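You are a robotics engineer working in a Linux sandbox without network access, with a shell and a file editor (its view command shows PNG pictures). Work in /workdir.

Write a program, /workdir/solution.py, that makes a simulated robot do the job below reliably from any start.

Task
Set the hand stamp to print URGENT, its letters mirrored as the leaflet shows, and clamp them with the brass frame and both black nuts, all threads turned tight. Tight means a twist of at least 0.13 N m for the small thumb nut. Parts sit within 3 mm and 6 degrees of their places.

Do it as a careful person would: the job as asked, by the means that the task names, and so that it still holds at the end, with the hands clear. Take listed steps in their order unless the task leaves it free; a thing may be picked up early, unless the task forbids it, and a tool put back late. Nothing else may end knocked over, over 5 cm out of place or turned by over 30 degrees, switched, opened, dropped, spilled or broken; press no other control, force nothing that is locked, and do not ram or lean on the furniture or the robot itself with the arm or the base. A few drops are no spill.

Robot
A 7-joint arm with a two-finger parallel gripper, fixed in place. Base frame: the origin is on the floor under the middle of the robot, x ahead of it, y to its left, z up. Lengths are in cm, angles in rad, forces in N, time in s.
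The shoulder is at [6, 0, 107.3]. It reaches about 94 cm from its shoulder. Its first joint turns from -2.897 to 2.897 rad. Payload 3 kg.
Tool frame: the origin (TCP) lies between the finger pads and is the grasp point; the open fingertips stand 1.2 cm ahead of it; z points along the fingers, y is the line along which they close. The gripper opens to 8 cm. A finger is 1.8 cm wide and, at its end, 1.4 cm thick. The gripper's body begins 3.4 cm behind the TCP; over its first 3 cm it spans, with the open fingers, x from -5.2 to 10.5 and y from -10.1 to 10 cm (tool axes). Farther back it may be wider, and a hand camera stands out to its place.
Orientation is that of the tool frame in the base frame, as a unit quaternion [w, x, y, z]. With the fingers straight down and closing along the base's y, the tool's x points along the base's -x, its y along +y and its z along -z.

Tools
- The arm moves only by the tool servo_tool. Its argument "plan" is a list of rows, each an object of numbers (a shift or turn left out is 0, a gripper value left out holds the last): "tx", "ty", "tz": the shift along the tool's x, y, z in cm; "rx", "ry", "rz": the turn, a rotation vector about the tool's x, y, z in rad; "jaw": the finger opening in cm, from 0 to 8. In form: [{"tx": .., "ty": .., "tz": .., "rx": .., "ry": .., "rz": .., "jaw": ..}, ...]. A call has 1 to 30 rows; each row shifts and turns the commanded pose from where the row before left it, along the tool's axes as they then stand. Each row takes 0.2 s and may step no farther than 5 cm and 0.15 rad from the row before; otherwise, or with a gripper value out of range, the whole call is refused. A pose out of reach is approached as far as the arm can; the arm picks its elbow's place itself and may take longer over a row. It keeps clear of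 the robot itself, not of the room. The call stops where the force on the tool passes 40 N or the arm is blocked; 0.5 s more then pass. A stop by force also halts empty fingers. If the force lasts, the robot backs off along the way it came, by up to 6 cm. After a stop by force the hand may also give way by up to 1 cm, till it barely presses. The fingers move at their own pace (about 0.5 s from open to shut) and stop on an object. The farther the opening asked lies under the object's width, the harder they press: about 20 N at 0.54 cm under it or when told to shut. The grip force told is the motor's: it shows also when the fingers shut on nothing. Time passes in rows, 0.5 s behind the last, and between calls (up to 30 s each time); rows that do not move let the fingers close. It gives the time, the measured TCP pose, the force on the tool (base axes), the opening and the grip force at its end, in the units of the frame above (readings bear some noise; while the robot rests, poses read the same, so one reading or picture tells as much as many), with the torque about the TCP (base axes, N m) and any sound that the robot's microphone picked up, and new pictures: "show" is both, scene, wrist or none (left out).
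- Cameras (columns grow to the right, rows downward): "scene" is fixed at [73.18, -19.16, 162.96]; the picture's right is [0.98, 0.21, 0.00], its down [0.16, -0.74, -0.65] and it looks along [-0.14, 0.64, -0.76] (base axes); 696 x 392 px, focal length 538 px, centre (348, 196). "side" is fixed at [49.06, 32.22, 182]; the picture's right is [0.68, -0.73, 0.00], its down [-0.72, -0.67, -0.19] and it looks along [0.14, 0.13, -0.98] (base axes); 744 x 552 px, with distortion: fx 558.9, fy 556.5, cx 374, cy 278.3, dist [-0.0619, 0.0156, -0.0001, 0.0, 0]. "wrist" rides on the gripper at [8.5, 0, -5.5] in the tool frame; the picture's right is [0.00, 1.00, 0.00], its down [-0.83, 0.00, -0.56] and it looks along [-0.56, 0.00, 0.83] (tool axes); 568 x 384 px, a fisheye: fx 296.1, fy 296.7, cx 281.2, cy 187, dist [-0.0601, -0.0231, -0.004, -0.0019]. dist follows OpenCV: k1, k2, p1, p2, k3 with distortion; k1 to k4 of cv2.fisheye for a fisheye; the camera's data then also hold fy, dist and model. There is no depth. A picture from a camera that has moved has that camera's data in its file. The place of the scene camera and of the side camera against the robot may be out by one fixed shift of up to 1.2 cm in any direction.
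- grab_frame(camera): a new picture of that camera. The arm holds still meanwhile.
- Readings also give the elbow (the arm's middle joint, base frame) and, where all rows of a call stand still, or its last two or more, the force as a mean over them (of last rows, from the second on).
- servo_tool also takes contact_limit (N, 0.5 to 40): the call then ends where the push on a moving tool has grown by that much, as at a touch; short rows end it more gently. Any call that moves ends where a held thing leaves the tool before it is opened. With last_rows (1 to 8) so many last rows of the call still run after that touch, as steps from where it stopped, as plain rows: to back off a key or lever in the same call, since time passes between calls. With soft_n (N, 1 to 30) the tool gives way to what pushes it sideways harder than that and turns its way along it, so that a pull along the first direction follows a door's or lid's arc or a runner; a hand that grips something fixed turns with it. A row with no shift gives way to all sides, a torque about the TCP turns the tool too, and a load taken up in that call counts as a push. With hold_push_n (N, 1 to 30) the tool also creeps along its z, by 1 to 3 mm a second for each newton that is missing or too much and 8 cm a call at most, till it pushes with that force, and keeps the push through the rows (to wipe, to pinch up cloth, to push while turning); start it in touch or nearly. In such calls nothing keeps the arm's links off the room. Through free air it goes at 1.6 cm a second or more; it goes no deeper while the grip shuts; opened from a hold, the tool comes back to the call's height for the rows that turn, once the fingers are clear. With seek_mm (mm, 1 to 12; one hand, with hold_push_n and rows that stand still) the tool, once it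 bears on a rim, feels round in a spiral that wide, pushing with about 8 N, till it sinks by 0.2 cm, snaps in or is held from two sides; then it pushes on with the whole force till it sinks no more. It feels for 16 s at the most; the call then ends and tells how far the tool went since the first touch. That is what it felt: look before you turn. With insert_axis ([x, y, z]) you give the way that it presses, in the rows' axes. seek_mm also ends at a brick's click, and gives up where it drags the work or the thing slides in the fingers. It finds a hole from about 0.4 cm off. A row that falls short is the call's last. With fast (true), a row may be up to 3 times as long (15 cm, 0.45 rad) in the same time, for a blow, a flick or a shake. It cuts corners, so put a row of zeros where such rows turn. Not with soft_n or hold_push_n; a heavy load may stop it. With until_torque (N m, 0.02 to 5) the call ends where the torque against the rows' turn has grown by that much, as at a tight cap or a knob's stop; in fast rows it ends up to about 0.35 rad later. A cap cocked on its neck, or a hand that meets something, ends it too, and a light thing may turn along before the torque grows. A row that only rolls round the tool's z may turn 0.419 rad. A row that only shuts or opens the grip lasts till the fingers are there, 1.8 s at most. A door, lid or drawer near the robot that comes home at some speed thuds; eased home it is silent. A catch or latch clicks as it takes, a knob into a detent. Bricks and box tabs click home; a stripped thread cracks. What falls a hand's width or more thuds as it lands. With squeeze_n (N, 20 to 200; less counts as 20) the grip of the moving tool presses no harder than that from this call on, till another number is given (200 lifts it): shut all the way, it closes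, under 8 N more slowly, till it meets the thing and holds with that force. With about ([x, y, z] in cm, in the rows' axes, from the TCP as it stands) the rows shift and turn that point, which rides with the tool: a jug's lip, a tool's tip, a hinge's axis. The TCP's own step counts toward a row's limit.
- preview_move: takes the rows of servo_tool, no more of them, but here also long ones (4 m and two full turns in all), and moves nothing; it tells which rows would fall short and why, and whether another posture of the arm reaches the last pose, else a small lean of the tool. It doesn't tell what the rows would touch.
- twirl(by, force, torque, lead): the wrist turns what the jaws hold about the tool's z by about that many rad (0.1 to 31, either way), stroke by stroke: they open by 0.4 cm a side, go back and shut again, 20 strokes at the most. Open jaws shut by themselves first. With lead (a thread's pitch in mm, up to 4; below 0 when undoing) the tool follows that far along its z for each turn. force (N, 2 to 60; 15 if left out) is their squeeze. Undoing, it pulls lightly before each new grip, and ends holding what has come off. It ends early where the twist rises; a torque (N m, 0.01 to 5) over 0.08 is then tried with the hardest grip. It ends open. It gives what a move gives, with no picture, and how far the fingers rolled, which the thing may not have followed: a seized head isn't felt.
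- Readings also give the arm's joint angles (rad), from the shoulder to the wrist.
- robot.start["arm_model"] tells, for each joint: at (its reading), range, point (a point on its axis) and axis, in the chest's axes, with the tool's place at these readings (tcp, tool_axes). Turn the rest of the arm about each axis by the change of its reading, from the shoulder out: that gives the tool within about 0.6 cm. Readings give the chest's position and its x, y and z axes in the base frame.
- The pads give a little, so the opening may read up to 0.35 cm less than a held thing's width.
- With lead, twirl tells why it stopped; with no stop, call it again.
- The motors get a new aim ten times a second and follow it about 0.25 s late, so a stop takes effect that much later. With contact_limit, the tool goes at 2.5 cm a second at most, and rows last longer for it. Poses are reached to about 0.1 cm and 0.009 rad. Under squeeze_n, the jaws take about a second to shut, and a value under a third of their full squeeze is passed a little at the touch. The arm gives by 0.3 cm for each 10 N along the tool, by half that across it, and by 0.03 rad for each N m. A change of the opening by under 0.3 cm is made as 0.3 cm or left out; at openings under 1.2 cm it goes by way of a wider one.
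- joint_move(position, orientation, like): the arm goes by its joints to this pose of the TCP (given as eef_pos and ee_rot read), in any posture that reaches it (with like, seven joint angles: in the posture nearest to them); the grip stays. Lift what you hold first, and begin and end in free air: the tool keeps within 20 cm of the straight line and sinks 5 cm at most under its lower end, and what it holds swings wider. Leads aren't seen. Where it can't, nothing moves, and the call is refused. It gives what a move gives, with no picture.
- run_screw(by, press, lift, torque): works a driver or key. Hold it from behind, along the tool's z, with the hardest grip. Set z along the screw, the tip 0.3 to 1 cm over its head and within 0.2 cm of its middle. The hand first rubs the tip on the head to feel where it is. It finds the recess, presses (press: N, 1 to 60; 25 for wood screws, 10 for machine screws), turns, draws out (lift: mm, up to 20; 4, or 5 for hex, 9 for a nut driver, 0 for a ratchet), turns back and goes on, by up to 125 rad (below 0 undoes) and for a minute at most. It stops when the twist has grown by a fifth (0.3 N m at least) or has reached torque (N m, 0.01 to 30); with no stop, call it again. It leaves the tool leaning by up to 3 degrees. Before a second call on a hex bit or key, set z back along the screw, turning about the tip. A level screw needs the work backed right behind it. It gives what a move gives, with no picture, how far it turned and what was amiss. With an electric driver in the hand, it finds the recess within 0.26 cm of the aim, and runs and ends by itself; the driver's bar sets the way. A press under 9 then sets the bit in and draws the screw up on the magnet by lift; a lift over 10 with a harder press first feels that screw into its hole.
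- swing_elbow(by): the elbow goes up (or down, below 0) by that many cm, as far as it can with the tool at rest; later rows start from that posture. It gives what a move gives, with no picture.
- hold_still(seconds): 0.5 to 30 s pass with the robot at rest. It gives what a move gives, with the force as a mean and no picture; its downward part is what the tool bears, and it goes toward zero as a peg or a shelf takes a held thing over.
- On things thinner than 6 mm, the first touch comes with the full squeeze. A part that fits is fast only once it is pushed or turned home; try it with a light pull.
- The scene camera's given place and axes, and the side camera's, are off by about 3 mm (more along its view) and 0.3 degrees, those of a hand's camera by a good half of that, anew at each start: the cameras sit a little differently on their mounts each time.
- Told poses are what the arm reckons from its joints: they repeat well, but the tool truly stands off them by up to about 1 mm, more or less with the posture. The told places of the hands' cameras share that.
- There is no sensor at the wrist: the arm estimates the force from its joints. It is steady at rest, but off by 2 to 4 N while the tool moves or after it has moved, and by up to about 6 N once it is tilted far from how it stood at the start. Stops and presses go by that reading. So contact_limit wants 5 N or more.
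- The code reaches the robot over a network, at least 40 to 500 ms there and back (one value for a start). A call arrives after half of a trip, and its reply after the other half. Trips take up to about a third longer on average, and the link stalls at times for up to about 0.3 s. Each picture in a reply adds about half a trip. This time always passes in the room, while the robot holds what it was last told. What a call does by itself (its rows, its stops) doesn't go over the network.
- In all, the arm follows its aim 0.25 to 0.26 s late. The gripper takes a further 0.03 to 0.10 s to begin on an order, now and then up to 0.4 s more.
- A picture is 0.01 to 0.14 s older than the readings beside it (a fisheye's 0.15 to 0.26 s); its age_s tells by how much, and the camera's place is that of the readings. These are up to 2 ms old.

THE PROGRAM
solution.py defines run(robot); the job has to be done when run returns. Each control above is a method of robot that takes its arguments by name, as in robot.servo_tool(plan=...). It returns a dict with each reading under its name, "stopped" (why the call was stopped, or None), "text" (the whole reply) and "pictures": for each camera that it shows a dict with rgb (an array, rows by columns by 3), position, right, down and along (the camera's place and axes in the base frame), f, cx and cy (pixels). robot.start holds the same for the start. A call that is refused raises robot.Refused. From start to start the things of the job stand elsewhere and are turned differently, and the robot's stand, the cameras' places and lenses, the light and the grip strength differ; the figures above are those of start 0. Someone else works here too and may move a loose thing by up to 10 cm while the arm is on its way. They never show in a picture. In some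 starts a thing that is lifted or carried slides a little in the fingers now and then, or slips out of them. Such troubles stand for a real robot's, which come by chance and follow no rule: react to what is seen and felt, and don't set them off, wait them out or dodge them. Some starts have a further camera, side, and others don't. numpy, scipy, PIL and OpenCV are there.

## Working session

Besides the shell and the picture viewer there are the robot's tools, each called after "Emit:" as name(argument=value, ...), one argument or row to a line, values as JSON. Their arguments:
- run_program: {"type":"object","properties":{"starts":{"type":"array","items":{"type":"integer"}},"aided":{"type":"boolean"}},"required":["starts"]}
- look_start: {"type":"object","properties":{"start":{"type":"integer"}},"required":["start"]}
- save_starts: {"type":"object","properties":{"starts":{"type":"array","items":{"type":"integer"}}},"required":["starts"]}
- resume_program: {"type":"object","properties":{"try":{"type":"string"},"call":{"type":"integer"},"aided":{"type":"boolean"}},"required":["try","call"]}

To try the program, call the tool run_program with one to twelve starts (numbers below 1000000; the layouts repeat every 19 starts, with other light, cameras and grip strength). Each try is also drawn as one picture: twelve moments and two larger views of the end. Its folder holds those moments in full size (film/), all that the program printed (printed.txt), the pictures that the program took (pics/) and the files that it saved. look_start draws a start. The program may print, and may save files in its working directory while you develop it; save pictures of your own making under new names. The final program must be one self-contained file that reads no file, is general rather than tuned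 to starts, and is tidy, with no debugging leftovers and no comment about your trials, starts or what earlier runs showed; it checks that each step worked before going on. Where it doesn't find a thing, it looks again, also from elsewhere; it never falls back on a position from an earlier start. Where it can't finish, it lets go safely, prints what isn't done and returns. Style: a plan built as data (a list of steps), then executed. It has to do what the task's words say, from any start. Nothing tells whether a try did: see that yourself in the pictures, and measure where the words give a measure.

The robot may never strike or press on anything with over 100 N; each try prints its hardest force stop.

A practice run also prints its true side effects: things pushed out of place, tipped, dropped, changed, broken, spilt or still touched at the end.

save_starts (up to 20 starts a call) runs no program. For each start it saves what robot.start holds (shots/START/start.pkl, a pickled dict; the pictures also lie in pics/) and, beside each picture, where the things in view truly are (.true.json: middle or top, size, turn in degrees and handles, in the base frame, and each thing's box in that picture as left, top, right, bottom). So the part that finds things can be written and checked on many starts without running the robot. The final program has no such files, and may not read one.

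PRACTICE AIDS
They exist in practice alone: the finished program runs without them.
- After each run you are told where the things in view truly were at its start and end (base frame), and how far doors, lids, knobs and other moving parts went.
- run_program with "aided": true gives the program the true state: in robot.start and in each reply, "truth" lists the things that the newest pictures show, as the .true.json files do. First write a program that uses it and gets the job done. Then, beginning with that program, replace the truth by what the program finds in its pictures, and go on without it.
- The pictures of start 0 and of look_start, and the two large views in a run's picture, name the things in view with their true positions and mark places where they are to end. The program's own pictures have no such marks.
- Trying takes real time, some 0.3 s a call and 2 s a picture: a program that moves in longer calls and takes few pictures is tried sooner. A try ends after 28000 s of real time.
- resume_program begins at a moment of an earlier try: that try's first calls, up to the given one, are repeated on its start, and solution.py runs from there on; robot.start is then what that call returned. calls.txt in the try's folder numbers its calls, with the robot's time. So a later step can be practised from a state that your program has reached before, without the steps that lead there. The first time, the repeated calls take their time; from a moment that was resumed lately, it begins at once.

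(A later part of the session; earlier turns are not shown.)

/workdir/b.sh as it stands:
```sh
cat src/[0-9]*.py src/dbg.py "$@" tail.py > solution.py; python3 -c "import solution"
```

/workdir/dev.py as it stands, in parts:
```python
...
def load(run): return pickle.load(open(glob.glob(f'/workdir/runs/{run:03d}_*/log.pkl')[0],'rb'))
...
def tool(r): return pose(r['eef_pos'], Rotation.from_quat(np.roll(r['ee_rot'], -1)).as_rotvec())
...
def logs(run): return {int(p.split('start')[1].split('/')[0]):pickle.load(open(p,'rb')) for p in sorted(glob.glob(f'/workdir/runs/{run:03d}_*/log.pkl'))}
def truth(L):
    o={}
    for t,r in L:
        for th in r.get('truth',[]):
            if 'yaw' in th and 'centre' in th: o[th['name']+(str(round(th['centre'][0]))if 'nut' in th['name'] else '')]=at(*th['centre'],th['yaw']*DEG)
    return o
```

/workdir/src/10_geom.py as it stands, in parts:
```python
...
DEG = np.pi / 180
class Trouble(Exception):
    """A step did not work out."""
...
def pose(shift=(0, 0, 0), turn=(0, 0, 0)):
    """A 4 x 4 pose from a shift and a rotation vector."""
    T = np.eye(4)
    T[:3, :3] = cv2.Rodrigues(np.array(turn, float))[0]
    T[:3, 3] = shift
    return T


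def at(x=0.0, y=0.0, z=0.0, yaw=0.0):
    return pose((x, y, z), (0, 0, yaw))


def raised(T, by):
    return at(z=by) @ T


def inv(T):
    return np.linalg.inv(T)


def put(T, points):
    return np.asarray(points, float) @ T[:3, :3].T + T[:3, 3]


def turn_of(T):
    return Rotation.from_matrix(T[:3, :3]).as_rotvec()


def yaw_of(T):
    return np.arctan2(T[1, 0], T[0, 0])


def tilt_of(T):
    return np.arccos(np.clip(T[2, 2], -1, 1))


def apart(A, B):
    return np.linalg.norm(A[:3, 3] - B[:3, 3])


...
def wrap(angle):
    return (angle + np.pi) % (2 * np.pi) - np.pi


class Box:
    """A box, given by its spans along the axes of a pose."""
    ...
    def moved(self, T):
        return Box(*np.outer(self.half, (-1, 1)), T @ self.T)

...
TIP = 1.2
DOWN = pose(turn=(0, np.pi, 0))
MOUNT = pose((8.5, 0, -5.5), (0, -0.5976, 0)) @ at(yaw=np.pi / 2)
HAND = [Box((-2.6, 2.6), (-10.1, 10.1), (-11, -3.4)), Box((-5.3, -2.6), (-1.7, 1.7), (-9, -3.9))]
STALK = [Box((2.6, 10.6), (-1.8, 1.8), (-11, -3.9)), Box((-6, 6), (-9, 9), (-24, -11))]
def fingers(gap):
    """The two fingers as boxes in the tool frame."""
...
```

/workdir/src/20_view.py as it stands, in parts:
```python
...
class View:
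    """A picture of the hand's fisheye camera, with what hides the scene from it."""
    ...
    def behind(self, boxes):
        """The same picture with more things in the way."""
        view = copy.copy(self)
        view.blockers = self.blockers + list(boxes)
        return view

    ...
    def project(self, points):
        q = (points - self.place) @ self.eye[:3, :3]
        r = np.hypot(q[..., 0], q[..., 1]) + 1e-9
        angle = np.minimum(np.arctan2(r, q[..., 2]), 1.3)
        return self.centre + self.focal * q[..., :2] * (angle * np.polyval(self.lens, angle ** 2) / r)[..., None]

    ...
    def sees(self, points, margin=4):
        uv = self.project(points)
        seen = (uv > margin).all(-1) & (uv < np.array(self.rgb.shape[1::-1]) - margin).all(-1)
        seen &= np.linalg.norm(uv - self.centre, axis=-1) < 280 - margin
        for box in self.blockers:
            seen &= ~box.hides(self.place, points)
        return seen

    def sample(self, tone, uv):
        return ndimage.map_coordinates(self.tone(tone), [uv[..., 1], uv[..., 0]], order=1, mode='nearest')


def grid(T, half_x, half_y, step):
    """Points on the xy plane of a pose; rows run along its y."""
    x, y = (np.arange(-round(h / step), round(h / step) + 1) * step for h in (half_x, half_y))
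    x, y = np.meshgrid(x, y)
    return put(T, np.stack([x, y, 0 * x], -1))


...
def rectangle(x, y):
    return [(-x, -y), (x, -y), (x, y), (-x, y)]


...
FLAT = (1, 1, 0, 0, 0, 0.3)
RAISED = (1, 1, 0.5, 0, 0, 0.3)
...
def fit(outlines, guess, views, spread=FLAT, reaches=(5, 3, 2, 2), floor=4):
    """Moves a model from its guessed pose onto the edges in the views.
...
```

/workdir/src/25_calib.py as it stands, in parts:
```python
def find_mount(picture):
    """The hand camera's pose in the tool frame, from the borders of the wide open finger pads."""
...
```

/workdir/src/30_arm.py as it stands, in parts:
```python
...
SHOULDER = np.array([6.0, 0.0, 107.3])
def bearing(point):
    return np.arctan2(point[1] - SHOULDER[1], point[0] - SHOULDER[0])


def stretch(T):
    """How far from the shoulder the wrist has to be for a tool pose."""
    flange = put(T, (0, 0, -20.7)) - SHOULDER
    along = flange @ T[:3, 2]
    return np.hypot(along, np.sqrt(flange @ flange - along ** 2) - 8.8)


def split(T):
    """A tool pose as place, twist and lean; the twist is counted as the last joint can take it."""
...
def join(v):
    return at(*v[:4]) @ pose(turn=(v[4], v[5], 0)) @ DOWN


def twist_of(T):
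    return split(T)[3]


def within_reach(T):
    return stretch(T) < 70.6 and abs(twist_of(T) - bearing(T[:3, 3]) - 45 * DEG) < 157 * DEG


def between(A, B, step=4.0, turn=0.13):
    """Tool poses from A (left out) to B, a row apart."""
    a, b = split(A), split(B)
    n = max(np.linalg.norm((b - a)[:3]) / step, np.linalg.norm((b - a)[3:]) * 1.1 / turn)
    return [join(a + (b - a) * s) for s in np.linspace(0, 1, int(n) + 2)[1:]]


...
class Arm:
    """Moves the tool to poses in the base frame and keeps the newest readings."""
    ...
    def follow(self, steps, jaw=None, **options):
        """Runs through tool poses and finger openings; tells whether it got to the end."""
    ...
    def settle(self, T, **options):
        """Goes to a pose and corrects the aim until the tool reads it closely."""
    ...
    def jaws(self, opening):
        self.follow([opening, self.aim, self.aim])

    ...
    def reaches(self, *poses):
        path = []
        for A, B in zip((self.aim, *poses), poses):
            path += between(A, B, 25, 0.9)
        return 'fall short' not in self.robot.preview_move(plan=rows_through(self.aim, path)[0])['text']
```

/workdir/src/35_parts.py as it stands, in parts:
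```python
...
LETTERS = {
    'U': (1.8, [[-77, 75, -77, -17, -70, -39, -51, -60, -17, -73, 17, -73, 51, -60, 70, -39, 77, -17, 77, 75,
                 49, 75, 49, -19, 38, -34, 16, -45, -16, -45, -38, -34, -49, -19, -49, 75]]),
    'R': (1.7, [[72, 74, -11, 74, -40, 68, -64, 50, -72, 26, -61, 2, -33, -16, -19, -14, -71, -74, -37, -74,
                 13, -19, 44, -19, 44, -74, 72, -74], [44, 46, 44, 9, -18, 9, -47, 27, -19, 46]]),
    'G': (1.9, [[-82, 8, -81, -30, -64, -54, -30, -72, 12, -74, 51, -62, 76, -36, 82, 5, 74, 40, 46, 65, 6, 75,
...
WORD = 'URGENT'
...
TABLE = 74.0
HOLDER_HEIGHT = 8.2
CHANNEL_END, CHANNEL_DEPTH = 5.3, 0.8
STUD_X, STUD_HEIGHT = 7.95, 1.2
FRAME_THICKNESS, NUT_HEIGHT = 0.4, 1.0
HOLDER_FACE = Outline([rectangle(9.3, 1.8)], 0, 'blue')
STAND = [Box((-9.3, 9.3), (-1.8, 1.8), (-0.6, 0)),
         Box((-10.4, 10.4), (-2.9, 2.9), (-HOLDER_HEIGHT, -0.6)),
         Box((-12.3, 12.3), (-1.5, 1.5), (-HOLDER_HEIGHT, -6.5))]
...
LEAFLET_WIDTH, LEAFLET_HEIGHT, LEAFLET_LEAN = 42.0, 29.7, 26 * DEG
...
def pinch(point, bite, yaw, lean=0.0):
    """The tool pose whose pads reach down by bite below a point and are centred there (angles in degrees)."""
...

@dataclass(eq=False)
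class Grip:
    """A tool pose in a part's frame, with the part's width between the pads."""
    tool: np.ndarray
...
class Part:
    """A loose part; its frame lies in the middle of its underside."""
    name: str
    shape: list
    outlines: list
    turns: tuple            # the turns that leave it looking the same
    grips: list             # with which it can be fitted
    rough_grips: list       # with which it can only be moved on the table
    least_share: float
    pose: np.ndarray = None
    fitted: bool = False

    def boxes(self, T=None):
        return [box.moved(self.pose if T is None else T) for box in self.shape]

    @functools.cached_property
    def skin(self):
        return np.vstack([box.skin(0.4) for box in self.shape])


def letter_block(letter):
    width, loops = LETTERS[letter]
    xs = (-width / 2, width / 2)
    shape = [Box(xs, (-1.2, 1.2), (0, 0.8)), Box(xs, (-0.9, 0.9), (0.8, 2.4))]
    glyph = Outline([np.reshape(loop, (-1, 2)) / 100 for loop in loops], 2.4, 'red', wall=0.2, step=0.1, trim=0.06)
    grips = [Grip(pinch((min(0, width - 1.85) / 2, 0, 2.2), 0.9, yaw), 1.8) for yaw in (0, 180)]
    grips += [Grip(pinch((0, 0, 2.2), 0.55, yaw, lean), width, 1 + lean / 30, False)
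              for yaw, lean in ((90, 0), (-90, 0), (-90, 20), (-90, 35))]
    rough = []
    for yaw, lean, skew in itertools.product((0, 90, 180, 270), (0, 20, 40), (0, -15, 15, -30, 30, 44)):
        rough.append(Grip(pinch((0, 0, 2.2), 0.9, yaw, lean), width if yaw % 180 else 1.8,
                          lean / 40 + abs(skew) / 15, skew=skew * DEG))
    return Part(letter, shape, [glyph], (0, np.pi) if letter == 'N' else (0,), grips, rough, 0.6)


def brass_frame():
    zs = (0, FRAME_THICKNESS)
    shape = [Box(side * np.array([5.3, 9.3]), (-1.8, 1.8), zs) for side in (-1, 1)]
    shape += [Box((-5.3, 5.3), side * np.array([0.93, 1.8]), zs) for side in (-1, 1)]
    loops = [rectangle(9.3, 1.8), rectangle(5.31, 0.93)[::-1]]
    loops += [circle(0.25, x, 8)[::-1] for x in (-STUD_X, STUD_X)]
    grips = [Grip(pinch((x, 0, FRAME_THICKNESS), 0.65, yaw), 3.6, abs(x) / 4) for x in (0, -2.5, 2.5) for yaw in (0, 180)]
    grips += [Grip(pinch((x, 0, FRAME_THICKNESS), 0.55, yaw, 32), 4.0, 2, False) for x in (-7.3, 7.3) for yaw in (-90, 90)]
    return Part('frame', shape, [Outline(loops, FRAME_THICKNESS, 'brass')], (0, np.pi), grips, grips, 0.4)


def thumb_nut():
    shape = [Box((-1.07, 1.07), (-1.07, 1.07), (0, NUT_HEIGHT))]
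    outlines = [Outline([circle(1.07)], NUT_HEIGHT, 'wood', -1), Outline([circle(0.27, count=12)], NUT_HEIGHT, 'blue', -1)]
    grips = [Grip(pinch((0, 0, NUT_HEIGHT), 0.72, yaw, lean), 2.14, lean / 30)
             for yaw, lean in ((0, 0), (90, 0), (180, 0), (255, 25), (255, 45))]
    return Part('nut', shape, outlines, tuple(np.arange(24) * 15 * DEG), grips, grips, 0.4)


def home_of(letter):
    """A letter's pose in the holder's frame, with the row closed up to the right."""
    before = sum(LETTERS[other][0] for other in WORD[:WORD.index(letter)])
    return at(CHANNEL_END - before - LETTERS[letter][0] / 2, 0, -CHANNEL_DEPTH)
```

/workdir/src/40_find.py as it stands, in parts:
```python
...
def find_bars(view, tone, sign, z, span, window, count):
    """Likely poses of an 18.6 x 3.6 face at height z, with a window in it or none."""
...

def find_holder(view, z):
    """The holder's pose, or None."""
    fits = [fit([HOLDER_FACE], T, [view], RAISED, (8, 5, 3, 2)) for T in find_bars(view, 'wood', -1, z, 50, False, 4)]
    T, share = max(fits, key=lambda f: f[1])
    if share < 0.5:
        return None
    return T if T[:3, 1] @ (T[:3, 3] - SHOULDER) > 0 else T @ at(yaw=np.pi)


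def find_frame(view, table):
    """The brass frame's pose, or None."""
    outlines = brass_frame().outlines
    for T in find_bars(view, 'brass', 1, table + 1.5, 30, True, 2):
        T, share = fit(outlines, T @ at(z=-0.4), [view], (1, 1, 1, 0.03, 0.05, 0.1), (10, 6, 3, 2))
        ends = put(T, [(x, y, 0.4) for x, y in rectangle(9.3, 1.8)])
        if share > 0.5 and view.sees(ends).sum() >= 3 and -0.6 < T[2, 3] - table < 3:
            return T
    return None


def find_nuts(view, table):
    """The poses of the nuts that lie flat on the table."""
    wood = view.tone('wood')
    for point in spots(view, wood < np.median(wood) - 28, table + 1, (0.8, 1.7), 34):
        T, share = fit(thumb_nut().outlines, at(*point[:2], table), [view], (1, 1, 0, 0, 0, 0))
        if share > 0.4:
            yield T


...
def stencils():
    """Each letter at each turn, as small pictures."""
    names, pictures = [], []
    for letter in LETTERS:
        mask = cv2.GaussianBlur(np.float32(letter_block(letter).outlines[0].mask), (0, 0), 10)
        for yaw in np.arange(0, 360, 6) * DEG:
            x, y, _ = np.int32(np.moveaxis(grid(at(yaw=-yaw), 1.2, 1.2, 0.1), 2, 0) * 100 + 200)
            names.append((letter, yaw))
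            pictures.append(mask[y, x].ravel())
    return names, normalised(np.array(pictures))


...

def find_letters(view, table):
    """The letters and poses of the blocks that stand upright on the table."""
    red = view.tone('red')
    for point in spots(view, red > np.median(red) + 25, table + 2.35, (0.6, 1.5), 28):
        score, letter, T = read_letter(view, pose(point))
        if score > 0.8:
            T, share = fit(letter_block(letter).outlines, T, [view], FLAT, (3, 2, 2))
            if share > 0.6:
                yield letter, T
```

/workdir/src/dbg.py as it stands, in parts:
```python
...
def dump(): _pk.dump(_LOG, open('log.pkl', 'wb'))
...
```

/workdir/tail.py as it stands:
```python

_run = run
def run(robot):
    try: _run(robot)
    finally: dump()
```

View /workdir/v/a.png

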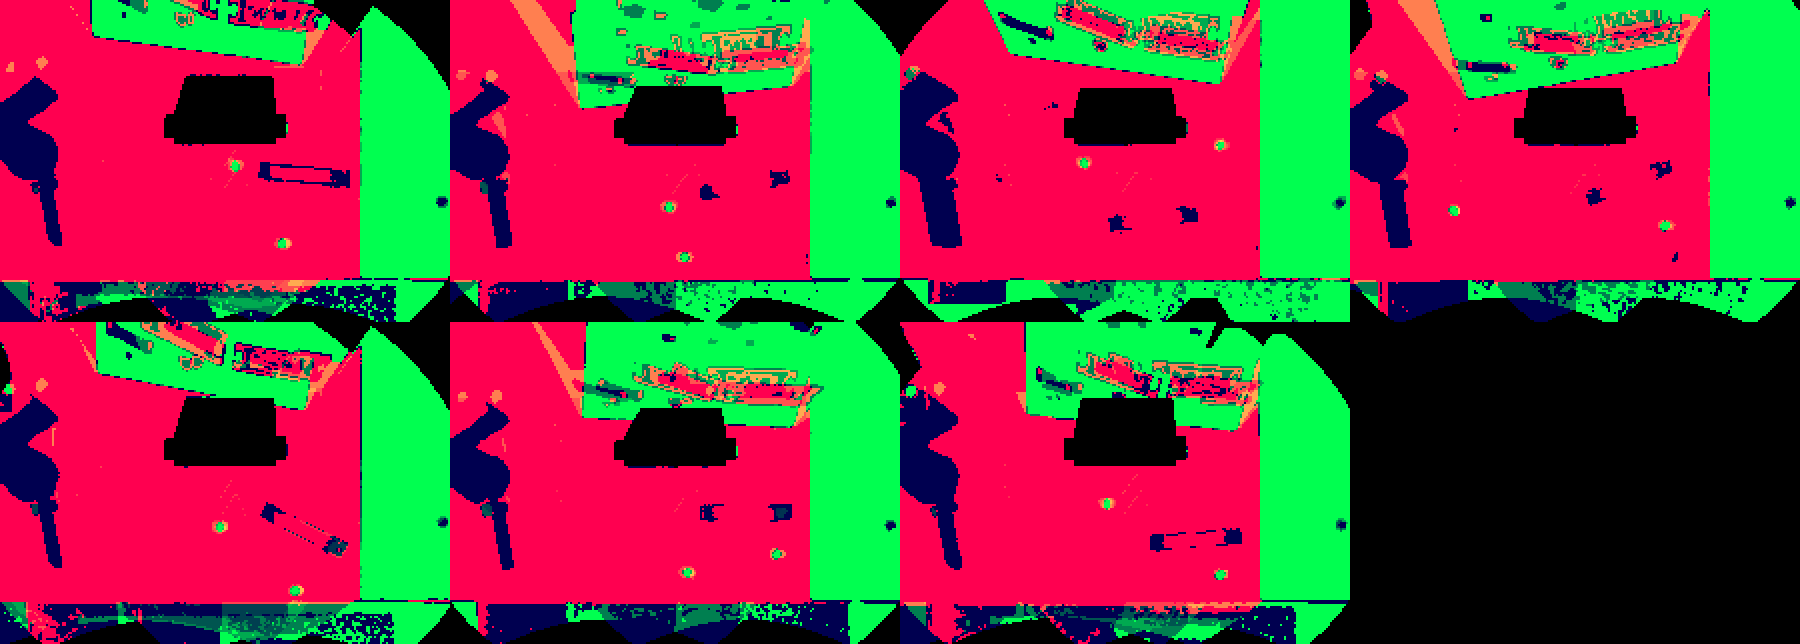

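```bash
cd /workdir && python3 - <<'E'
def sub(f,a,b):
    s=open(f).read(); assert a in s,(f,a); open(f,'w').write(s.replace(a,b))
f='src/40_find.py'
sub(f,'def find_holder(view, z):','def find_holder(view):')
sub(f,'''    fits = [fit([HOLDER_FACE], T, [view], RAISED, (8, 5, 3, 2)) for T in find_bars(view, 'wood', -1, z, 50, False, 4)]
''','''    guesses = find_bars(view, 'wood', -1, TABLE + HOLDER_HEIGHT, 50, False, 4)
    fits = [fit([HOLDER_FACE], T, [view], FLAT, (8, 5, 3, 2)) for T in guesses]
''')
sub(f,'def find_frame(view, table):','def find_frame(view):')
sub(f,'def find_nuts(view, table):','def find_nuts(view):')
sub(f,'def find_letters(view, table):','def find_letters(view):')
sub(f,'table + ','TABLE + '); sub(f,'- table <','- TABLE <'); sub(f,'[:2], table)','[:2], TABLE)')
sub(f,'brass_frame().outlines','FRAME.outlines'); sub(f,'thumb_nut().outlines','NUT.outlines'); sub(f,'letter_block(letter).outlines','KINDS[letter].outlines')
s=open('src/35_parts.py').read()
s=s.replace('''@dataclass(eq=False)
class Part:
    """A loose part; its frame lies in the middle of its underside."""''','''@dataclass(eq=False)
class Kind:
    """The make of a part; its frame lies in the middle of its underside."""''')
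s=s.replace('''    least_share: float
    pose: np.ndarray = None
    fitted: bool = False

    def boxes(self, T=None):
        return [box.moved(self.pose if T is None else T) for box in self.shape]

    @functools.cached_property
    def skin(self):
        return np.vstack([box.skin(0.4) for box in self.shape])
''','''    least_share: float      # of its edges that must agree with a picture

    @functools.cached_property
    def skin(self):
        return np.vstack([box.skin(0.4) for box in self.shape])

    def boxes(self, T):
        return [box.moved(T) for box in self.shape]


@dataclass(eq=False)
class Part:
    kind: Kind
    pose: np.ndarray
    fitted: bool = False
    seen_from: float = 0.0
''')
s=s.replace('return Part(','return Kind(')
s=s.replace('''def home_of(letter):''','''FRAME, NUT = brass_frame(), thumb_nut()
KINDS = {letter: letter_block(letter) for letter in LETTERS}


def home_of(letter):''')
open('src/35_parts.py','w').write(s)
E
cat > src/50_bench.py <<'E'
# ---------------------------------------------------------------- the bench

CELL = 0.4
HAND_SKIN = np.vstack([box.skin(3) for box in HAND + STALK])
STAND_SKIN = np.vstack([box.skin(0.5) for box in STAND])


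def leaflet_box(foot, width=LEAFLET_WIDTH):
    """The leaflet with the room behind it, from the middle of its foot."""
    return Box((-width / 2, width / 2), (0, 10), (-5, LEAFLET_HEIGHT), foot @ pose(turn=(-LEAFLET_LEAN, 0, 0)))


class Bench:
    """What the pictures have shown of the table and the things on it."""

    def __init__(self, holder):
        self.holder = holder
        self.parts = []
        self.map_frame = holder @ at(0, -6, -HOLDER_HEIGHT)
        self.cells = grid(self.map_frame, 46, 32, CELL)
        self.wood, self.paper = np.zeros((2, *self.cells.shape[:2]))
        self.leaflet = leaflet_box(holder @ at(0, 4, -HOLDER_HEIGHT), 70)
        self.clutter = np.zeros((0, 3))

    def local(self, T):
        return inv(self.holder) @ T

    def boxes(self, skip=()):
        return [box for part in self.parts if part not in skip for box in part.kind.boxes(part.pose)]

    def loose(self, kind=None):
        return [part for part in self.parts if not part.fitted and kind in (None, part.kind)]

    def fitted(self):
        return [part for part in self.parts if part.fitted]

    def forget(self, part):
        self.parts = [other for other in self.parts if other is not part]

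    def past_stand(self, view):
        return view.behind([box.moved(self.holder) for box in STAND] + self.boxes(skip=self.loose()))

    def chart(self, view):
        """Adds what a view shows of bare wood, clutter and the leaflet."""
        view = self.past_stand(view)
        seen = view.sees(self.cells) & (np.linalg.norm(self.cells - view.place, axis=-1) < 2.2 * (view.place[2] - TABLE))
        x, y, _ = np.moveaxis(put(inv(self.holder), self.cells), 2, 0)
        front = seen & (np.abs(x) < 24) & (np.abs(y + 14) < 14)
        if front.sum() < 500:
            return
        wood, red = (ndimage.uniform_filter(view.sample(tone, view.project(self.cells)), 2) for tone in ('wood', 'red'))
        wood, red = wood - np.median(wood[front]), red - np.median(red[front])
        self.wood += seen & (np.abs(wood) < 14) & (np.abs(red) < 9)
        self.paper += seen & (wood < -22)
        unknown = ndimage.binary_opening(self.wood == 0, np.ones((6, 6))) & (np.abs(x) > 15) & (y > -29) & (y < 4)
        self.clutter = self.cells[::2, ::2][unknown[::2, ::2]] + (0, 0, 6.5)
        self.place_leaflet((np.abs(x) < 22) & (y > 2))

    def place_leaflet(self, allowed):
        """Looks for the line where the leaflet's paper meets the wood."""
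        evidence = (self.paper - self.wood) / np.maximum(self.paper + self.wood, 1)
        best = 0.35
        for yaw in np.arange(-30, 31, 1.5) * DEG:
            x, y, _ = np.moveaxis(grid(at(yaw=-yaw), 24, 14, CELL), 2, 0)
            strip = (np.abs(x) < LEAFLET_WIDTH / 2 + 2) & (np.abs(y) < 1.6)
            paper = strip & (np.abs(x) < LEAFLET_WIDTH / 2) & (y > 0)
            score = allowed * cv2.filter2D(evidence, -1, (2.0 * paper - strip) / strip.sum(), borderType=cv2.BORDER_CONSTANT)
            if score.max() > best:
                best = score.max()
                self.leaflet = leaflet_box(at(*self.cells.reshape(-1, 3)[score.argmax()], yaw_of(self.map_frame) + yaw))

    def scan(self, view, with_frame=True):
        """Notes the loose parts that a view shows."""
        view = self.past_stand(view).behind([self.leaflet])
        found = [(KINDS[letter], T) for letter, T in find_letters(view)] + [(NUT, T) for T in find_nuts(view)]
        if with_frame and (T := find_frame(view)) is not None:
            found.append((FRAME, T))
        for kind, T in found:
            distance = np.linalg.norm(view.place - T[:3, 3])
            known = [part for part in self.loose(kind) if kind is not NUT or apart(part.pose, T) < 1.5]
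            if not known:
                self.parts.append(Part(kind, T, seen_from=distance))
            elif distance < known[0].seen_from or apart(known[0].pose, T) > 0.8:
                known[0].pose, known[0].seen_from = T, distance

    def obstacles(self, skip=()):
        return np.vstack([put(self.holder, STAND_SKIN)]
                         + [put(part.pose, part.kind.skin) for part in self.parts if part not in skip])

    def clearance(self, T, gap, points, cargo=()):
        """How far the hand at a pose, with what it carries, stays from the points, the leaflet and the table."""
        skin = put(T, HAND_SKIN)
        least = min(self.leaflet.distance(skin).min() - 0.7, skin[:, 2].min() - TABLE - 0.3)
        points = (points - T[:3, 3]) @ T[:3, :3]
        for box in HAND + STALK + fingers(gap) + list(cargo):
            near = points[(np.abs(points - box.T[:3, 3]) < np.abs(box.T[:3, :3]) @ box.half + 1.5).all(1)]
            least = min(least, box.distance(near).min(initial=1.5))
        return least

    def allows(self, T, gap, skip=(), margin=0.25):
        return within_reach(T) and self.clearance(T, gap, self.obstacles(skip)) > margin

    def overhang(self, T):
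        """A price for the hand's reaching over clutter of unknown height."""
        points = put(inv(T), self.clutter)
        return min(3.0, 0.15 * sum((box.distance(points) < 0.7).sum() for box in HAND + STALK))

    def is_free(self, kind, T):
        """Whether a part at this pose would stand on bare wood, with room round it."""
        x, y, _ = put(inv(self.map_frame) @ T, kind.skin[::7]).T
        bare = ndimage.distance_transform_edt(self.wood > 0) * CELL
        room = ndimage.map_coordinates(bare, [y / CELL + len(bare) // 2, x / CELL + bare.shape[1] // 2], order=0)
        others = self.obstacles()
        return room.min() > 1.5 and min(box.distance(others).min() for box in kind.boxes(T)) > 2.5

    def ways(self, A, B, gap, cargo):
        """Clear ways from one tool pose to another, the lowest first."""
        points = np.vstack([self.obstacles(), self.clutter])

        def forward(T, depth):
            """The pose drawn in front of the holder."""
            return self.holder @ at(y=min(0, -depth - self.local(T)[1, 3])) @ self.local(T)

        def clear(P, Q):
            upright = np.allclose(P[:2], Q[:2], atol=1e-6) and np.allclose(P[:3, :3], Q[:3, :3], atol=1e-6)
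            return upright or all(stretch(T) < 71 and self.clearance(T, gap, points, cargo) > 0.3
                                  for T in between(P, Q, 1.5, 0.15))

        for height, depth in itertools.product((6, 8, 11, 15, 20, 26), (-20, 9, 17, 25)):
            ends = [raised(T, max(0, TABLE + height - T[2, 3])) for T in (A, B)]
            inner = [forward(T, depth) for T in ends]
            if cargo and depth > 0:
                inner[1:] = [raised(inner[1], TABLE + height - inner[1][2, 3]), inner[1]]
            elif cargo and abs(ends[1][2, 3] - ends[0][2, 3]) > 3:
                continue
            way = [A]
            for T in (ends[0], *inner, ends[1], B):
                if not np.allclose(T, way[-1], atol=0.02):
                    way.append(T)
            if all(clear(P, Q) for P, Q in zip(way, way[1:])):
                yield way[1:] or [B]
E
cat > t.py <<'E'
from dev import *
import time
for s,L in list(logs(18).items()):
    tr=truth(L); m=find_mount(L[0][1]['pictures']['wrist'])
    vs=[view(r,m) for t,r in L[1:] if 'wrist' in r['pictures']]
    t0=time.time(); H=find_holder(vs[0]); H,sh=fit([HOLDER_FACE],H,vs[1:2],FLAT); b=Bench(H)
    out=[]
    for v in vs:
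        b.chart(v); b.scan(v); f=b.local(b.leaflet.T@pose((0,-5,-(29.7-5)/2))@pose(turn=(LEAFLET_LEAN,0,0))); out.append(f'({f[0,3]:.1f},{f[1,3]:.1f},{yaw_of(f)/DEG:.0f})')
    print(s,round(apart(H,tr['stamp holder']@at(z=2.7)),2),*out,''.join(p.kind.name[0] for p in b.parts),len(b.clutter),round(time.time()-t0,1))
    pickle.dump((H,b.wood,b.paper,b.leaflet.T,b.clutter),open(f'v/bench{s}.pkl','wb'))
E
python3 t.py
```

```text
19 0.08 (-5.6,16.0,-7) (-5.6,16.0,-7) (-5.6,16.0,-7) (-5.6,16.0,-7) (-5.6,16.0,-7) (-5.6,16.0,-7) TGCUnfRFNnE 1257 3.3
20 0.15 (2.0,6.8,6) (2.4,6.8,6) (2.4,6.8,6) (2.4,6.8,6) (2.4,6.8,6) (2.4,6.8,6) CfUnFTnNREG 1275 3.7
21 0.05 (-2.8,12.4,-9) (-2.8,12.4,-9) (-2.8,12.4,-9) (-2.8,12.4,-9) (-2.8,12.4,-9) (-2.8,12.4,-9) CEGnnUNfTRF 1335 3.1
26 0.06 (-0.0,10.0,11) (-0.0,10.0,11) (-0.0,10.0,11) (-0.0,10.0,11) (-0.0,10.0,11) (-0.0,10.0,11) fCNnTFGERn 1298 3.6
29 0.22 (-17.6,14.4,-10) (-5.2,12.0,-10) (-5.2,12.0,-10) (-5.2,12.0,-10) (-5.2,12.0,-10) (-5.2,12.0,-10) CGnfTFRNEUn 1250 3.5
32 0.22 (22.0,14.0,-3) (2.4,6.0,-3) (2.4,6.0,-3) (2.4,6.0,-3) (2.4,6.0,-3) (2.4,6.4,-3) CGUfETNFnnR 1261 3.9
36 0.15 (1.2,6.0,-5) (1.6,6.0,-5) (1.6,6.0,-5) (1.6,6.0,-5) (1.6,6.0,-5) (1.6,6.0,-5) CEnfTGFURNn 1286 4.4
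```

```bash
cd /workdir && cat > src/60_hand.py <<'E'


# ---------------------------------------------------------------- looking, taking and carrying

HOVER = 3.2
PLAY = 1.2          # how much wider than a part the fingers open round it
# Places to look at, in the holder's frame: first in front of it, then farther out.
NEAR_PLACES = ((-15, -6), (-14, -21), (14, -21), (15, -6))
FAR_PLACES = ((0, -13), (0, -25), (-28, -22), (-26, -8), (-20, 4), (0, 6), (20, 4), (26, -14))


class Worker:
    """Finds parts on the bench, takes them and carries them."""

    def __init__(self, robot):
        self.robot = robot
        self.arm = Arm(robot)
        self.mount = None
        self.bench = None
        self.part = None        # what the hand holds,
        self.grip = None        # in which grip,
        self.held = None        # its pose in the tool frame,
        self.looked = None      # and the pose that its picture gave when it was taken

    def look(self):
        picture, T = self.arm.picture(), self.arm.pose
        return View(picture, T @ self.mount, [box.moved(T) for box in fingers(self.arm.gap) + HAND[:1]])

    def way_to(self, goal, jaw=None, then=()):
        """A clear way to a tool pose that the arm can follow, or None."""
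        cargo = self.part.kind.boxes(self.held) if self.part else []
        ways = self.bench.ways(self.arm.aim, goal, max(self.arm.gap, jaw or 0), cargo)
        return next((way for way in itertools.islice(ways, 5) if self.arm.reaches(*way, *then)), None)

    def move(self, *poses, **options):
        """Moves through poses; anything that stops the arm is trouble."""
        if not self.arm.move(*poses, **options):
            raise Trouble(self.arm.reply['stopped'] or 'a pose was out of reach')

    def travel(self, goal, jaw=None):
        way = self.way_to(goal, jaw)
        if way is None:
            raise Trouble('there is no clear way')
        self.move(*way, jaw=jaw, step=2.5 if self.part else 4)

    def look_at(self, point, distance=21, leans=(20, 0, 35), yaws=(90, 0, 180, 270, 45, 135, 225)):
        """A view of a point from the handiest pose that can be reached, or None."""
        poses = []
        for lean, yaw in itertools.product(leans, yaws):
            T = at(yaw=yaw_of(self.bench.holder) + yaw * DEG) @ pose(turn=(0, lean * DEG, 0)) @ DOWN
            T[:3, 3] = point - put(T @ MOUNT, distance * np.array([0, -0.25, 0.97]))
            poses.append((leans.index(lean) + 0.4 * abs(twist_of(T) - twist_of(self.arm.aim)), T))
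        for _, T in sorted(poses, key=lambda entry: entry[0]):
            if self.bench.allows(T, 8, margin=1) and (way := self.way_to(T, 8)):
                self.move(*way, jaw=8)
                return self.look()
        return None

    def survey(self, places, until=lambda: False):
        """Looks at places on the table, one after the other, and notes what lies there."""
        for x, y in places:
            if until():
                return
            if view := self.look_at(put(self.bench.holder, (x, y, -HOLDER_HEIGHT))):
                self.bench.chart(view)
                self.bench.scan(view)

    def locate(self, kind):
        """A loose part of a kind, looked for all over the bench if none is known."""
        self.survey(NEAR_PLACES + FAR_PLACES, until=lambda: self.bench.loose(kind))
        if not self.bench.loose(kind):
            raise Trouble(f'the {kind.name} is not to be seen')
        return min(self.bench.loose(kind), key=lambda part: apart(part.pose, self.arm.pose))

    def tool_for(self, kind, P, grip):
        """The tool pose for a grip on a part at P, with the fingertips kept off the table."""
        T = P @ at(yaw=grip.skew) @ grip.tool
        tips = put(T, [(x, y, TIP) for x, y in rectangle(0.9, grip.width / 2 + 1.4)])
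        return raised(T, max(0, TABLE + 0.1 - tips[:, 2].min()))

    def opening(self, grip):
        return grip.width + PLAY + min(1.0, 3 * abs(grip.skew))

    def holds_for(self, kind, P, grips, skip=()):
        """The grips that the hand has room for on a part at P, each with the pose to take the part in."""
        for grip in sorted(grips, key=lambda grip: grip.cost):
            for turn in kind.turns:
                T = self.tool_for(kind, P @ at(yaw=turn), grip)
                if within_reach(raised(T, HOVER)) and self.bench.allows(T, self.opening(grip), skip):
                    yield grip, P @ at(yaw=turn), T

    def best_holds(self, part, grips, home=None):
        def cost(hold):
            grip, _, T = hold
            turning = abs(twist_of(T) - twist_of(self.arm.aim if home is None else home @ grip.tool))
            return grip.cost + self.bench.overhang(T) + 0.15 * turning

        return sorted(self.holds_for(part.kind, part.pose, grips, [part, *self.bench.fitted()]), key=cost)

    def approach(self, grip, T):
        """Goes to hover over a grip, if the arm can get there and down to it."""
        way = self.way_to(raised(T, HOVER), self.opening(grip), then=[T])
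        if way:
            self.move(*way, jaw=self.opening(grip))
        return bool(way)

    def take(self, part, grip, P):
        """From the hover, looks again and grips the part; false if it no longer lies there."""
        kind, view = part.kind, self.look()
        self.bench.scan(view, with_frame=False)
        seen, share = fit(kind.outlines, P, [self.bench.past_stand(view)], kind.spread, (10, 6, 3, 2, 2))
        if share < kind.least_share or apart(seen, P) > 0.8:
            if apart(part.pose, P) < 0.8:
                self.bench.forget(part)
                self.look_round(P[:3, 3])
            return False
        part.pose = seen
        T = self.tool_for(kind, seen, grip)
        if not self.bench.allows(T, self.opening(grip), [part, *self.bench.fitted()], margin=0.1):
            return False
        self.move(T, contact_limit=12)
        self.arm.jaws(0)
        if not -0.45 < self.arm.gap - grip.width < (1.5 if grip.skew else 0.3):
            raise Trouble(f'the grip on the {kind.name} closed to {self.arm.gap} cm')
        self.bench.forget(part)
        self.part, self.grip = part, grip
        self.held = inv(self.arm.pose) @ seen @ at(yaw=grip.skew)
        self.held[1, 3] = inv(grip.tool)[1, 3]
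        self.looked = self.fit_held(self.look(), self.held)
        self.move(raised(self.arm.aim, 2), step=0.7)
        return True

    def look_round(self, point):
        """Notes what lies about a point of the table."""
        if view := self.look_at((*point[:2], TABLE), 23):
            self.bench.scan(view)

    def fit_held(self, view, guess):
        """The held part's pose in the tool frame as a picture shows it, or None."""
        kind = self.part.kind
        along = (0.2, 0.03, 0.2, 0.005, 0.04, 0.005)
        spread = along if abs(guess[1, 1]) > 0.7 else np.array(along)[[1, 0, 2, 4, 3, 5]]
        T, share = fit(kind.outlines, self.arm.pose @ guess, [view], spread, (14, 8, 4, 2, 2))
        return inv(self.arm.pose) @ T if share > 0.8 * kind.least_share else None

    def check_held(self, view):
        """Takes up how the part has slid in the fingers since it was taken."""
        if self.arm.gap < self.grip.width - 0.6:
            raise Trouble(f'the {self.part.kind.name} left the hand')
        now = self.fit_held(view, self.held if self.looked is None else self.looked)
        if now is not None and self.looked is not None:
            self.held, self.looked = now @ inv(self.looked) @ self.held, now

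    def place(self, P, **options):
        """Brings the held part closely to a pose."""
        return self.arm.settle(P @ inv(self.held), **options)

    def lower(self, by, step=0.12):
        """Lowers the hand gently, until it touches at the latest."""
        return self.arm.move(raised(self.arm.aim, -by), step=step, contact_limit=8)

    def release(self, lift=2.6):
        """Opens the fingers a little and lifts the hand off; returns the part."""
        part, self.part = self.part, None
        part.pose = self.arm.pose @ self.held
        self.arm.jaws(self.arm.gap + 0.9)
        self.move(raised(self.arm.aim, lift), step=0.9)
        return part

    def free_poses(self, kind, near):
        """Poses at which a part can be set on the table, the nearest to a point first."""
        places = [self.bench.holder @ at(x, y, -HOLDER_HEIGHT) for x in range(-18, 19, 4) for y in range(-26, -11, 3)]
        for place in sorted(places, key=lambda T: np.linalg.norm(T[:3, 3] - near)):
            for yaw in np.arange(0, 360, 30) * DEG:
                if self.bench.is_free(kind, place @ at(yaw=yaw)):
                    yield place @ at(yaw=yaw)

    def set_down(self, P):
        self.travel(raised(P, HOVER) @ inv(self.held))
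        self.check_held(self.look())
        self.move(raised(P, 0.7) @ inv(self.held))
        self.lower(0.65)
        part = self.release()
        part.pose = P
        self.bench.parts.append(part)

    def shift(self, part, grips):
        """Moves a part to a free place where one of the grips can take it."""
        kind, skip = part.kind, [part]
        self.bench.forget(part)
        places = (P for P in self.free_poses(kind, part.pose[:3, 3])
                  if any(self.bench.overhang(T) == 0 and self.is_easy(T) for _, _, T in self.holds_for(kind, P, grips)))
        places = list(itertools.islice(places, 16))
        self.bench.parts.append(part)
        for grip, P, T in self.best_holds(part, kind.rough_grips):
            fitting = [Q for Q in places if self.is_easy(Q @ grip.tool) and self.bench.allows(Q @ grip.tool, self.opening(grip), skip)]
            if fitting and self.approach(grip, T):
                if self.take(part, grip, P):
                    self.set_down(min(fitting, key=lambda Q: abs(twist_of(Q @ grip.tool) - twist_of(T))))
                return
        raise Trouble(f'the hand has no room at the {kind.name}')

    def is_easy(self, T):
        """Whether a tool pose is well inside the arm's reach, turned either way."""
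        return 36 < stretch(T) < 68 and all(within_reach(at(*T[:3, 3], yaw) @ at(*-T[:3, 3]) @ T) for yaw in (-0.3, 0.3))

    def fetch(self, kind, home):
        """Takes a part in a grip with which it can be fitted at its home."""
        grips = [grip for grip in kind.grips
                 if all(self.bench.allows(raised(home, z) @ grip.tool, grip.width + PLAY, self.bench.fitted(), 0.1)
                        for z in (0.3 if grip.across else 1.0, HOVER))]
        if not grips:
            raise Trouble(f'the place of the {kind.name} is out of reach')
        for _ in range(6):
            part = self.locate(kind)
            hold = next((hold for hold in self.best_holds(part, grips, home)[:8] if self.approach(hold[0], hold[2])), None)
            if hold is None:
                self.shift(part, grips)
            elif self.take(part, *hold[:2]):
                return
        raise Trouble(f'the {kind.name} could not be taken')

    def let_go(self):
        """Empties the hand without dropping anything and lifts it clear."""
        self.arm.jaws(0) if self.part else None
        if self.part and self.arm.gap < 1:
            self.part = None
            self.look_round(self.arm.pose[:3, 3])
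        elif self.part:
            self.arm.move(raised(self.arm.aim, 2), step=0.7)
            places = (P for P in self.free_poses(self.part.kind, self.arm.pose[:3, 3])
                      if self.is_easy(P @ inv(self.held)) and self.bench.allows(P @ inv(self.held), self.opening(self.grip)))
            self.set_down(next(places))
        else:
            self.arm.jaws(min(8, self.arm.gap + 0.9))
            self.arm.move(raised(self.arm.aim, HOVER), step=0.9)
E
cat > src/70_job.py <<'E'


# ---------------------------------------------------------------- the job

NUT_OPEN, NUT_SHUT = 2.6, 1.75


class Job(Worker):
    """The steps of setting the stamp."""

    def calibrate(self):
        """Finds how the hand camera sits."""
        self.mount = find_mount(self.robot.start['pictures']['wrist'])
        for yaw in (0.0, 0.4, -0.8, 1.2):
            if self.mount is not None:
                return
            self.move(self.arm.aim @ at(yaw=yaw), jaw=8)
            self.mount = find_mount(self.arm.picture())
        if self.mount is None:
            self.mount = MOUNT

    def find_stamp(self):
        """Looks for the holder from high above, beginning where the scene camera points."""
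        camera = self.robot.start['pictures']['scene']
        place, along = np.array(camera['position']), np.array(camera['along'])
        ahead = bearing(place + along * (TABLE - place[2]) / along[2])
        for turn, reach in ((0, 62), (-20, 62), (20, 62), (40, 55), (-40, 55), (0, 70), (0, 48)):
            self.move(at(*SHOULDER[:2], TABLE + 30, ahead + turn * DEG) @ at(reach) @ DOWN)
            overview = self.look()
            if (holder := find_holder(overview)) is None:
                continue
            self.bench = Bench(holder)
            self.bench.chart(overview)
            view = self.look_at(put(holder, (0, -2, 0)), 20, leans=(0, 20), yaws=(90, 0, 180, 270))
            if view and self.refit_holder(view, (1, 1, 0, 0, 0, 0.1), (10, 5, 3, 2)):
                self.bench.chart(view)
                self.bench.scan(view)
                return
        raise Trouble('the holder is not to be seen')

    def find_parts(self):
        self.survey(NEAR_PLACES)

    def refit_holder(self, view, spread=(0.2, 0.2, 0, 0, 0, 0.01), reaches=(6, 3, 2, 2)):
        """Follows the holder, which has some play in its stand; tells whether it was seen."""
        carried = self.part.kind.boxes(self.arm.pose @ self.held) if self.part else []
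        T, share = fit([HOLDER_FACE], self.bench.holder, [view.behind(self.bench.boxes() + carried)], spread, reaches)
        if share > 0.5:
            for part in self.bench.fitted():
                part.pose = T @ self.bench.local(part.pose)
            self.bench.holder = T
        return share > 0.5

    def on_holder(self, P):
        return self.bench.holder @ P

    def find_placed(self, kind, home, view, heights):
        """The pose, in the holder's frame, of a part that was let go at its home, or None."""
        view = view.behind(self.bench.boxes() if kind is not NUT else [])
        spread = (0.3, 0.15, 0.3, 0.03, 0.03, 0.03) if kind is not NUT else (0.1, 0.1, 0.3, 0, 0, 0)
        fits = [fit(kind.outlines, self.on_holder(raised(home, z)), [view], spread, (10, 5, 3, 2)) for z in heights]
        T, share = max(fits, key=lambda f: f[1])
        return self.bench.local(T) if share > kind.least_share else None

    def confirm(self, part, home, height=0.25, heights=(0, 0.8)):
        """Checks that a part that was let go sits at its home."""
        P = self.find_placed(part.kind, home, self.look(), heights)
        if P is None and (view := self.look_at(self.on_holder(home)[:3, 3], 15)):
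            P = self.find_placed(part.kind, home, view, heights)
        if P is None:
            raise Trouble(f'the {part.kind.name} is not at its place')
        miss = inv(home) @ P
        part.pose = self.on_holder(P)
        part.fitted = abs(miss[2, 3]) < height and abs(miss[1, 3]) < 0.3 and tilt_of(miss) < 7 * DEG
        self.bench.parts.append(part)
        if not part.fitted:
            raise Trouble(f'the {part.kind.name} has not dropped into place')

    def set_letter(self, letter):
        """Closes up the row with the next block and sets that block in behind it."""
        home = home_of(letter)
        final = at(-0.05 if letter == WORD[-1] else -0.25) @ home
        above = at(z=CHANNEL_DEPTH + 0.3)
        self.fetch(KINDS[letter], self.on_holder(home))
        self.travel(self.on_holder(home @ at(-0.6, 0, HOVER)) @ inv(self.held))
        view = self.look()
        self.check_held(view)
        self.refit_holder(view)
        if letter != WORD[0]:
            self.move(self.on_holder(home @ above @ at(-0.6)) @ inv(self.held), contact_limit=10)
            self.arm.move(self.on_holder(home @ above @ at(0.06)) @ inv(self.held), step=0.12)
        self.place(self.on_holder(final @ above), step=0.5)
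        self.lower(1.05 if self.grip.across else 0.15)
        self.confirm(self.release(), final)

    def set_frame(self):
        """Lays the frame over the letters and studs."""
        self.fetch(FRAME, self.bench.holder)
        self.travel(self.on_holder(at(0, -5, 2.6)) @ inv(self.held))
        view = self.look()
        self.check_held(view)
        self.refit_holder(view)
        self.move(self.on_holder(at(0, 0, 2.6)) @ inv(self.held), step=1.5)
        self.check_held(self.look())
        if self.grip.across:
            self.place(self.on_holder(at(z=1.9)), step=0.5)
            self.lower(1.55)
        else:
            # A finger reaches into the window, so that end stays up while the other goes over its stud.
            end = -np.sign(self.grip.tool[0, 3]) * CHANNEL_END
            self.place(self.on_holder(at(end, 0, 1.75) @ pose(turn=(0, np.sign(end) * 5 * DEG, 0)) @ at(-end)), step=0.5)
            self.lower(0.8)
        self.confirm(self.release(3.2), np.eye(4), heights=(0, 1.2))

    def follow_frame(self, view):
        """Follows the holder by the frame that covers it."""
        frame = next(part for part in self.bench.fitted() if part.kind is FRAME)
        carried = NUT.boxes(self.arm.pose @ self.held) if self.part else []
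        T, share = fit(FRAME.outlines, self.bench.holder, [view.behind(self.bench.boxes([frame]) + carried)],
                       (0.15, 0.15, 0, 0, 0, 0.008), (6, 3, 2, 2))
        if share > FRAME.least_share:
            self.bench.holder = T

    def set_nut(self, side):
        """Sets a nut on the tip of a stud."""
        home = at(side * STUD_X, 0, STUD_HEIGHT - 0.35)
        self.fetch(NUT, self.on_holder(home))
        self.travel(self.on_holder(raised(home, 1.9)) @ inv(self.held))
        view = self.look()
        self.check_held(view)
        self.follow_frame(view)
        self.place(self.on_holder(raised(home, 0.55)), step=0.5)
        self.lower(0.7, step=0.08)
        self.confirm(self.release(2), home, heights=(0,))

    def stroke_for(self, centre):
        """The tool poses of the longest clockwise stroke round a stud that the hand has room for."""
        yaws = np.arange(300, -61, -5)
        for lean, tips, least in ((0, 0.25, 55), (45, 0.45, 30)):
            top = np.array([*centre[:2], TABLE + HOLDER_HEIGHT + FRAME_THICKNESS + tips + 0.75])
            poses = [at(*top, yaw_of(self.bench.holder)) @ pinch((0, 0, 0), 0.75, yaw, lean) for yaw in yaws]
            free = [(lean > 0 or abs(yaw % 180 - 90) >= 50) and abs(twist_of(T) - yaw_of(self.bench.holder) - yaw * DEG) < 1
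                    and self.bench.allows(T, NUT_OPEN, self.bench.fitted(), 0.1) and within_reach(raised(T, 2))
                    for yaw, T in zip(yaws, poses)]
            runs = [list(run) for ok, run in itertools.groupby(range(len(yaws)), free.__getitem__) if ok]
            longest = max(runs, key=len, default=[])
            if 5 * (len(longest) - 1) >= least:
                spare = max(0, len(longest) - 19) // 2
                return [poses[k] for k in longest[spare:spare + 19]], lean
        raise Trouble('the hand has no room to turn the nut')

    def resists(self, stroke):
        """Whether the nut withstands a slow turn in the hardest grip."""
        self.arm.jaws(0)
        start = twist_of(self.arm.pose)
        turned = self.arm.follow([T for A, B in zip(stroke, stroke[1:6]) for T in between(A, B, turn=0.05)], until_torque=0.3)
        stopped = not turned and start - twist_of(self.arm.pose) < 14 * DEG
        self.arm.jaws(NUT_OPEN)
        self.move(stroke[0])
        return stopped

    def tighten_nut(self, side):
        """Turns the nut down the stud, stroke by stroke, until it is tight."""
        nut = next(part for part in self.bench.fitted()
                   if part.kind is NUT and side * self.bench.local(part.pose)[0, 3] > 0)
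        stroke, lean = self.stroke_for(self.on_holder(at(side * STUD_X))[:3, 3])
        self.travel(raised(stroke[0], 2), jaw=NUT_OPEN + 0.6)
        view = self.look()
        self.follow_frame(view)
        stroke, lean = self.stroke_for(self.on_holder(at(side * STUD_X))[:3, 3])
        self.arm.settle(stroke[0], contact_limit=12)
        angle = 5 * (len(stroke) - 1)
        path = [stroke[k] for k in np.linspace(0, len(stroke) - 1, 1 + int(np.ceil(angle / (5 if lean else 20)))).round().astype(int)]
        cycle = [NUT_SHUT, *path[1:], path[-1], NUT_OPEN, *path[-2::-1], path[0]]
        for turns in (4.5, *[0.5] * 12):
            if not self.arm.follow(cycle * round(turns * 360 / angle)):
                raise Trouble(self.arm.reply['stopped'] or 'a stroke was out of reach')
            if self.resists(stroke) and self.resists(stroke):
                break
        else:
            raise Trouble('the nut does not come tight')
        self.move(raised(stroke[0], 2), step=0.9)
        self.bench.forget(nut)
        self.confirm(nut, at(side * STUD_X, 0, FRAME_THICKNESS), 0.2, heights=(0, 0.4))

    def inspect(self):
        self.look_at(self.bench.holder[:3, 3], 18)
E
cat > src/90_run.py <<'E'


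PLAN = [
    ('calibrate the hand camera', Job.calibrate),
    ('find the stamp', Job.find_stamp),
    ('find the parts', Job.find_parts),
    *[(f'set the letter {letter}', Job.set_letter, letter) for letter in WORD],
    ('lay on the brass frame', Job.set_frame),
    ('set on the right nut', Job.set_nut, 1),
    ('tighten the right nut', Job.tighten_nut, 1),
    ('set on the left nut', Job.set_nut, -1),
    ('tighten the left nut', Job.tighten_nut, -1),
    ('inspect the stamp', Job.inspect),
]
ATTEMPTS = 5


def carry_out(job, name, action, *arguments):
    for _ in range(ATTEMPTS):
        try:
            action(job, *arguments)
            return True
        except (Trouble, job.robot.Refused) as trouble:
            print(f'{name}: {trouble}')
            job.let_go()
    return False


def run(robot):
    job = Job(robot)
    for number, step in enumerate(PLAN):
        if not carry_out(job, *step):
            print('Not done:', ', '.join(name for name, *_ in PLAN[number:]))
            return
    print('The stamp is set to URGENT and clamped.')
E
python3 - <<'E'
s=open('/workdir/src/35_parts.py').read()
s=s.replace('''    least_share: float      # of its edges that must agree with a picture
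''','''    least_share: float      # of its edges that must agree with a picture
    spread: tuple = FLAT
''').replace("grips, grips, 0.4)\n\n\nFRAME","grips, grips, 0.4, (1, 1, 0, 0, 0, 0))\n\n\nFRAME")
s=s.replace("(0, np.pi), grips, grips, 0.4)","(0, np.pi), grips, grips, 0.4, (1, 1, 0.3, 0.005, 0.01, 0.1))")
open('/workdir/src/35_parts.py','w').write(s)
E
cat > src/dbg.py <<'E'


import pickle as _pk, inspect as _in, time as _tm, traceback as _tb
_LOG = []; _EV = []; _TAG = ['']
_note = Arm.note
def _n(self, reply):
    _LOG.append((_TAG[0], dict(reply)))
    if reply.get('stopped'): _ev('stop', reply['stopped'][:70], reply['eef_pos'], reply['ft_force'], reply['ft_torque'][2])
    return _note(self, reply)
Arm.note = _n
def _six(T): return np.r_[T[:3,3],turn_of(T)/DEG].round(2).tolist()
def _ev(*a): _EV.append((len(_LOG)-1, _LOG[-1][1]['time_s'], _TAG[0], *a))
_fit = fit
def fit(outlines, guess, views, *a, **k):
    T, s = _fit(outlines, guess, views, *a, **k); who = _in.stack(0)[1].function
    if who == '<listcomp>': who = _in.stack(0)[2].function
    if who not in ('find_letters','find_nuts','find_frame','find_holder'): _ev(who, _six(inv(guess) @ T), round(float(s), 2), T)
    return T, s
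def _wrap(name, info):
    f = getattr(Job, name)
    def g(self, *a, **k):
        _ev(name, *info(self, *a)); return f(self, *a, **k)
    setattr(Job, name, g)
def _g(grip): s = split(grip.tool); return f'grip x{s[0]:.1f} yaw{wrap(s[3])/DEG:.0f} lean{s[5]/DEG:.0f} skew{grip.skew/DEG:.0f}'
_wrap('take', lambda s, p, g, P: (p.kind.name, _g(g), _six(s.bench.local(P))))
_wrap('shift', lambda s, p, g: (p.kind.name,))
_wrap('set_down', lambda s, P: (_six(s.bench.local(P)),))
_wrap('release', lambda s, *a: (_six(s.bench.local(s.arm.pose @ s.held)), s.arm.reply['ft_force']))
_co = carry_out
def carry_out(job, name, *a):
    _TAG[0] = name; _JOB[:] = [job]; return _co(job, name, *a)
_JOB = []
def dump():
    _pk.dump(_LOG, open('log.pkl', 'wb')); _pk.dump(_EV, open('ev.pkl', 'wb'))
    print('t', _LOG[-1][1]['time_s'], 'calls', len(_LOG), 'cpu', round(_tm.process_time()))
E
cat > ev.py <<'E'
import pickle,glob,sys
run=int(sys.argv[1]); st=sys.argv[2] if len(sys.argv)>2 else '*'; pat=sys.argv[3:]
for p in sorted(glob.glob(f'/workdir/runs/{run:03d}_start{st}/ev.pkl')):
    print('==',p.split('/')[-2]); last=None
    for i,t,tag,*a in pickle.load(open(p,'rb')):
        if pat and not any(q in tag or q==a[0] for q in pat): continue
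        if tag!=last: print('#',tag); last=tag
        print(i,round(t),*[str(x).replace(', ',' ') for x in a if not hasattr(x,'shape') or not x.shape])
E
echo "PLAN = PLAN[:10]" > cut10.py; sh b.sh cut10.py; grep -n "least_share\|spread" src/35_parts.py
```

```text
68:    least_share: float      # of its edges that must agree with a picture
69:    spread: tuple = FLAT
```

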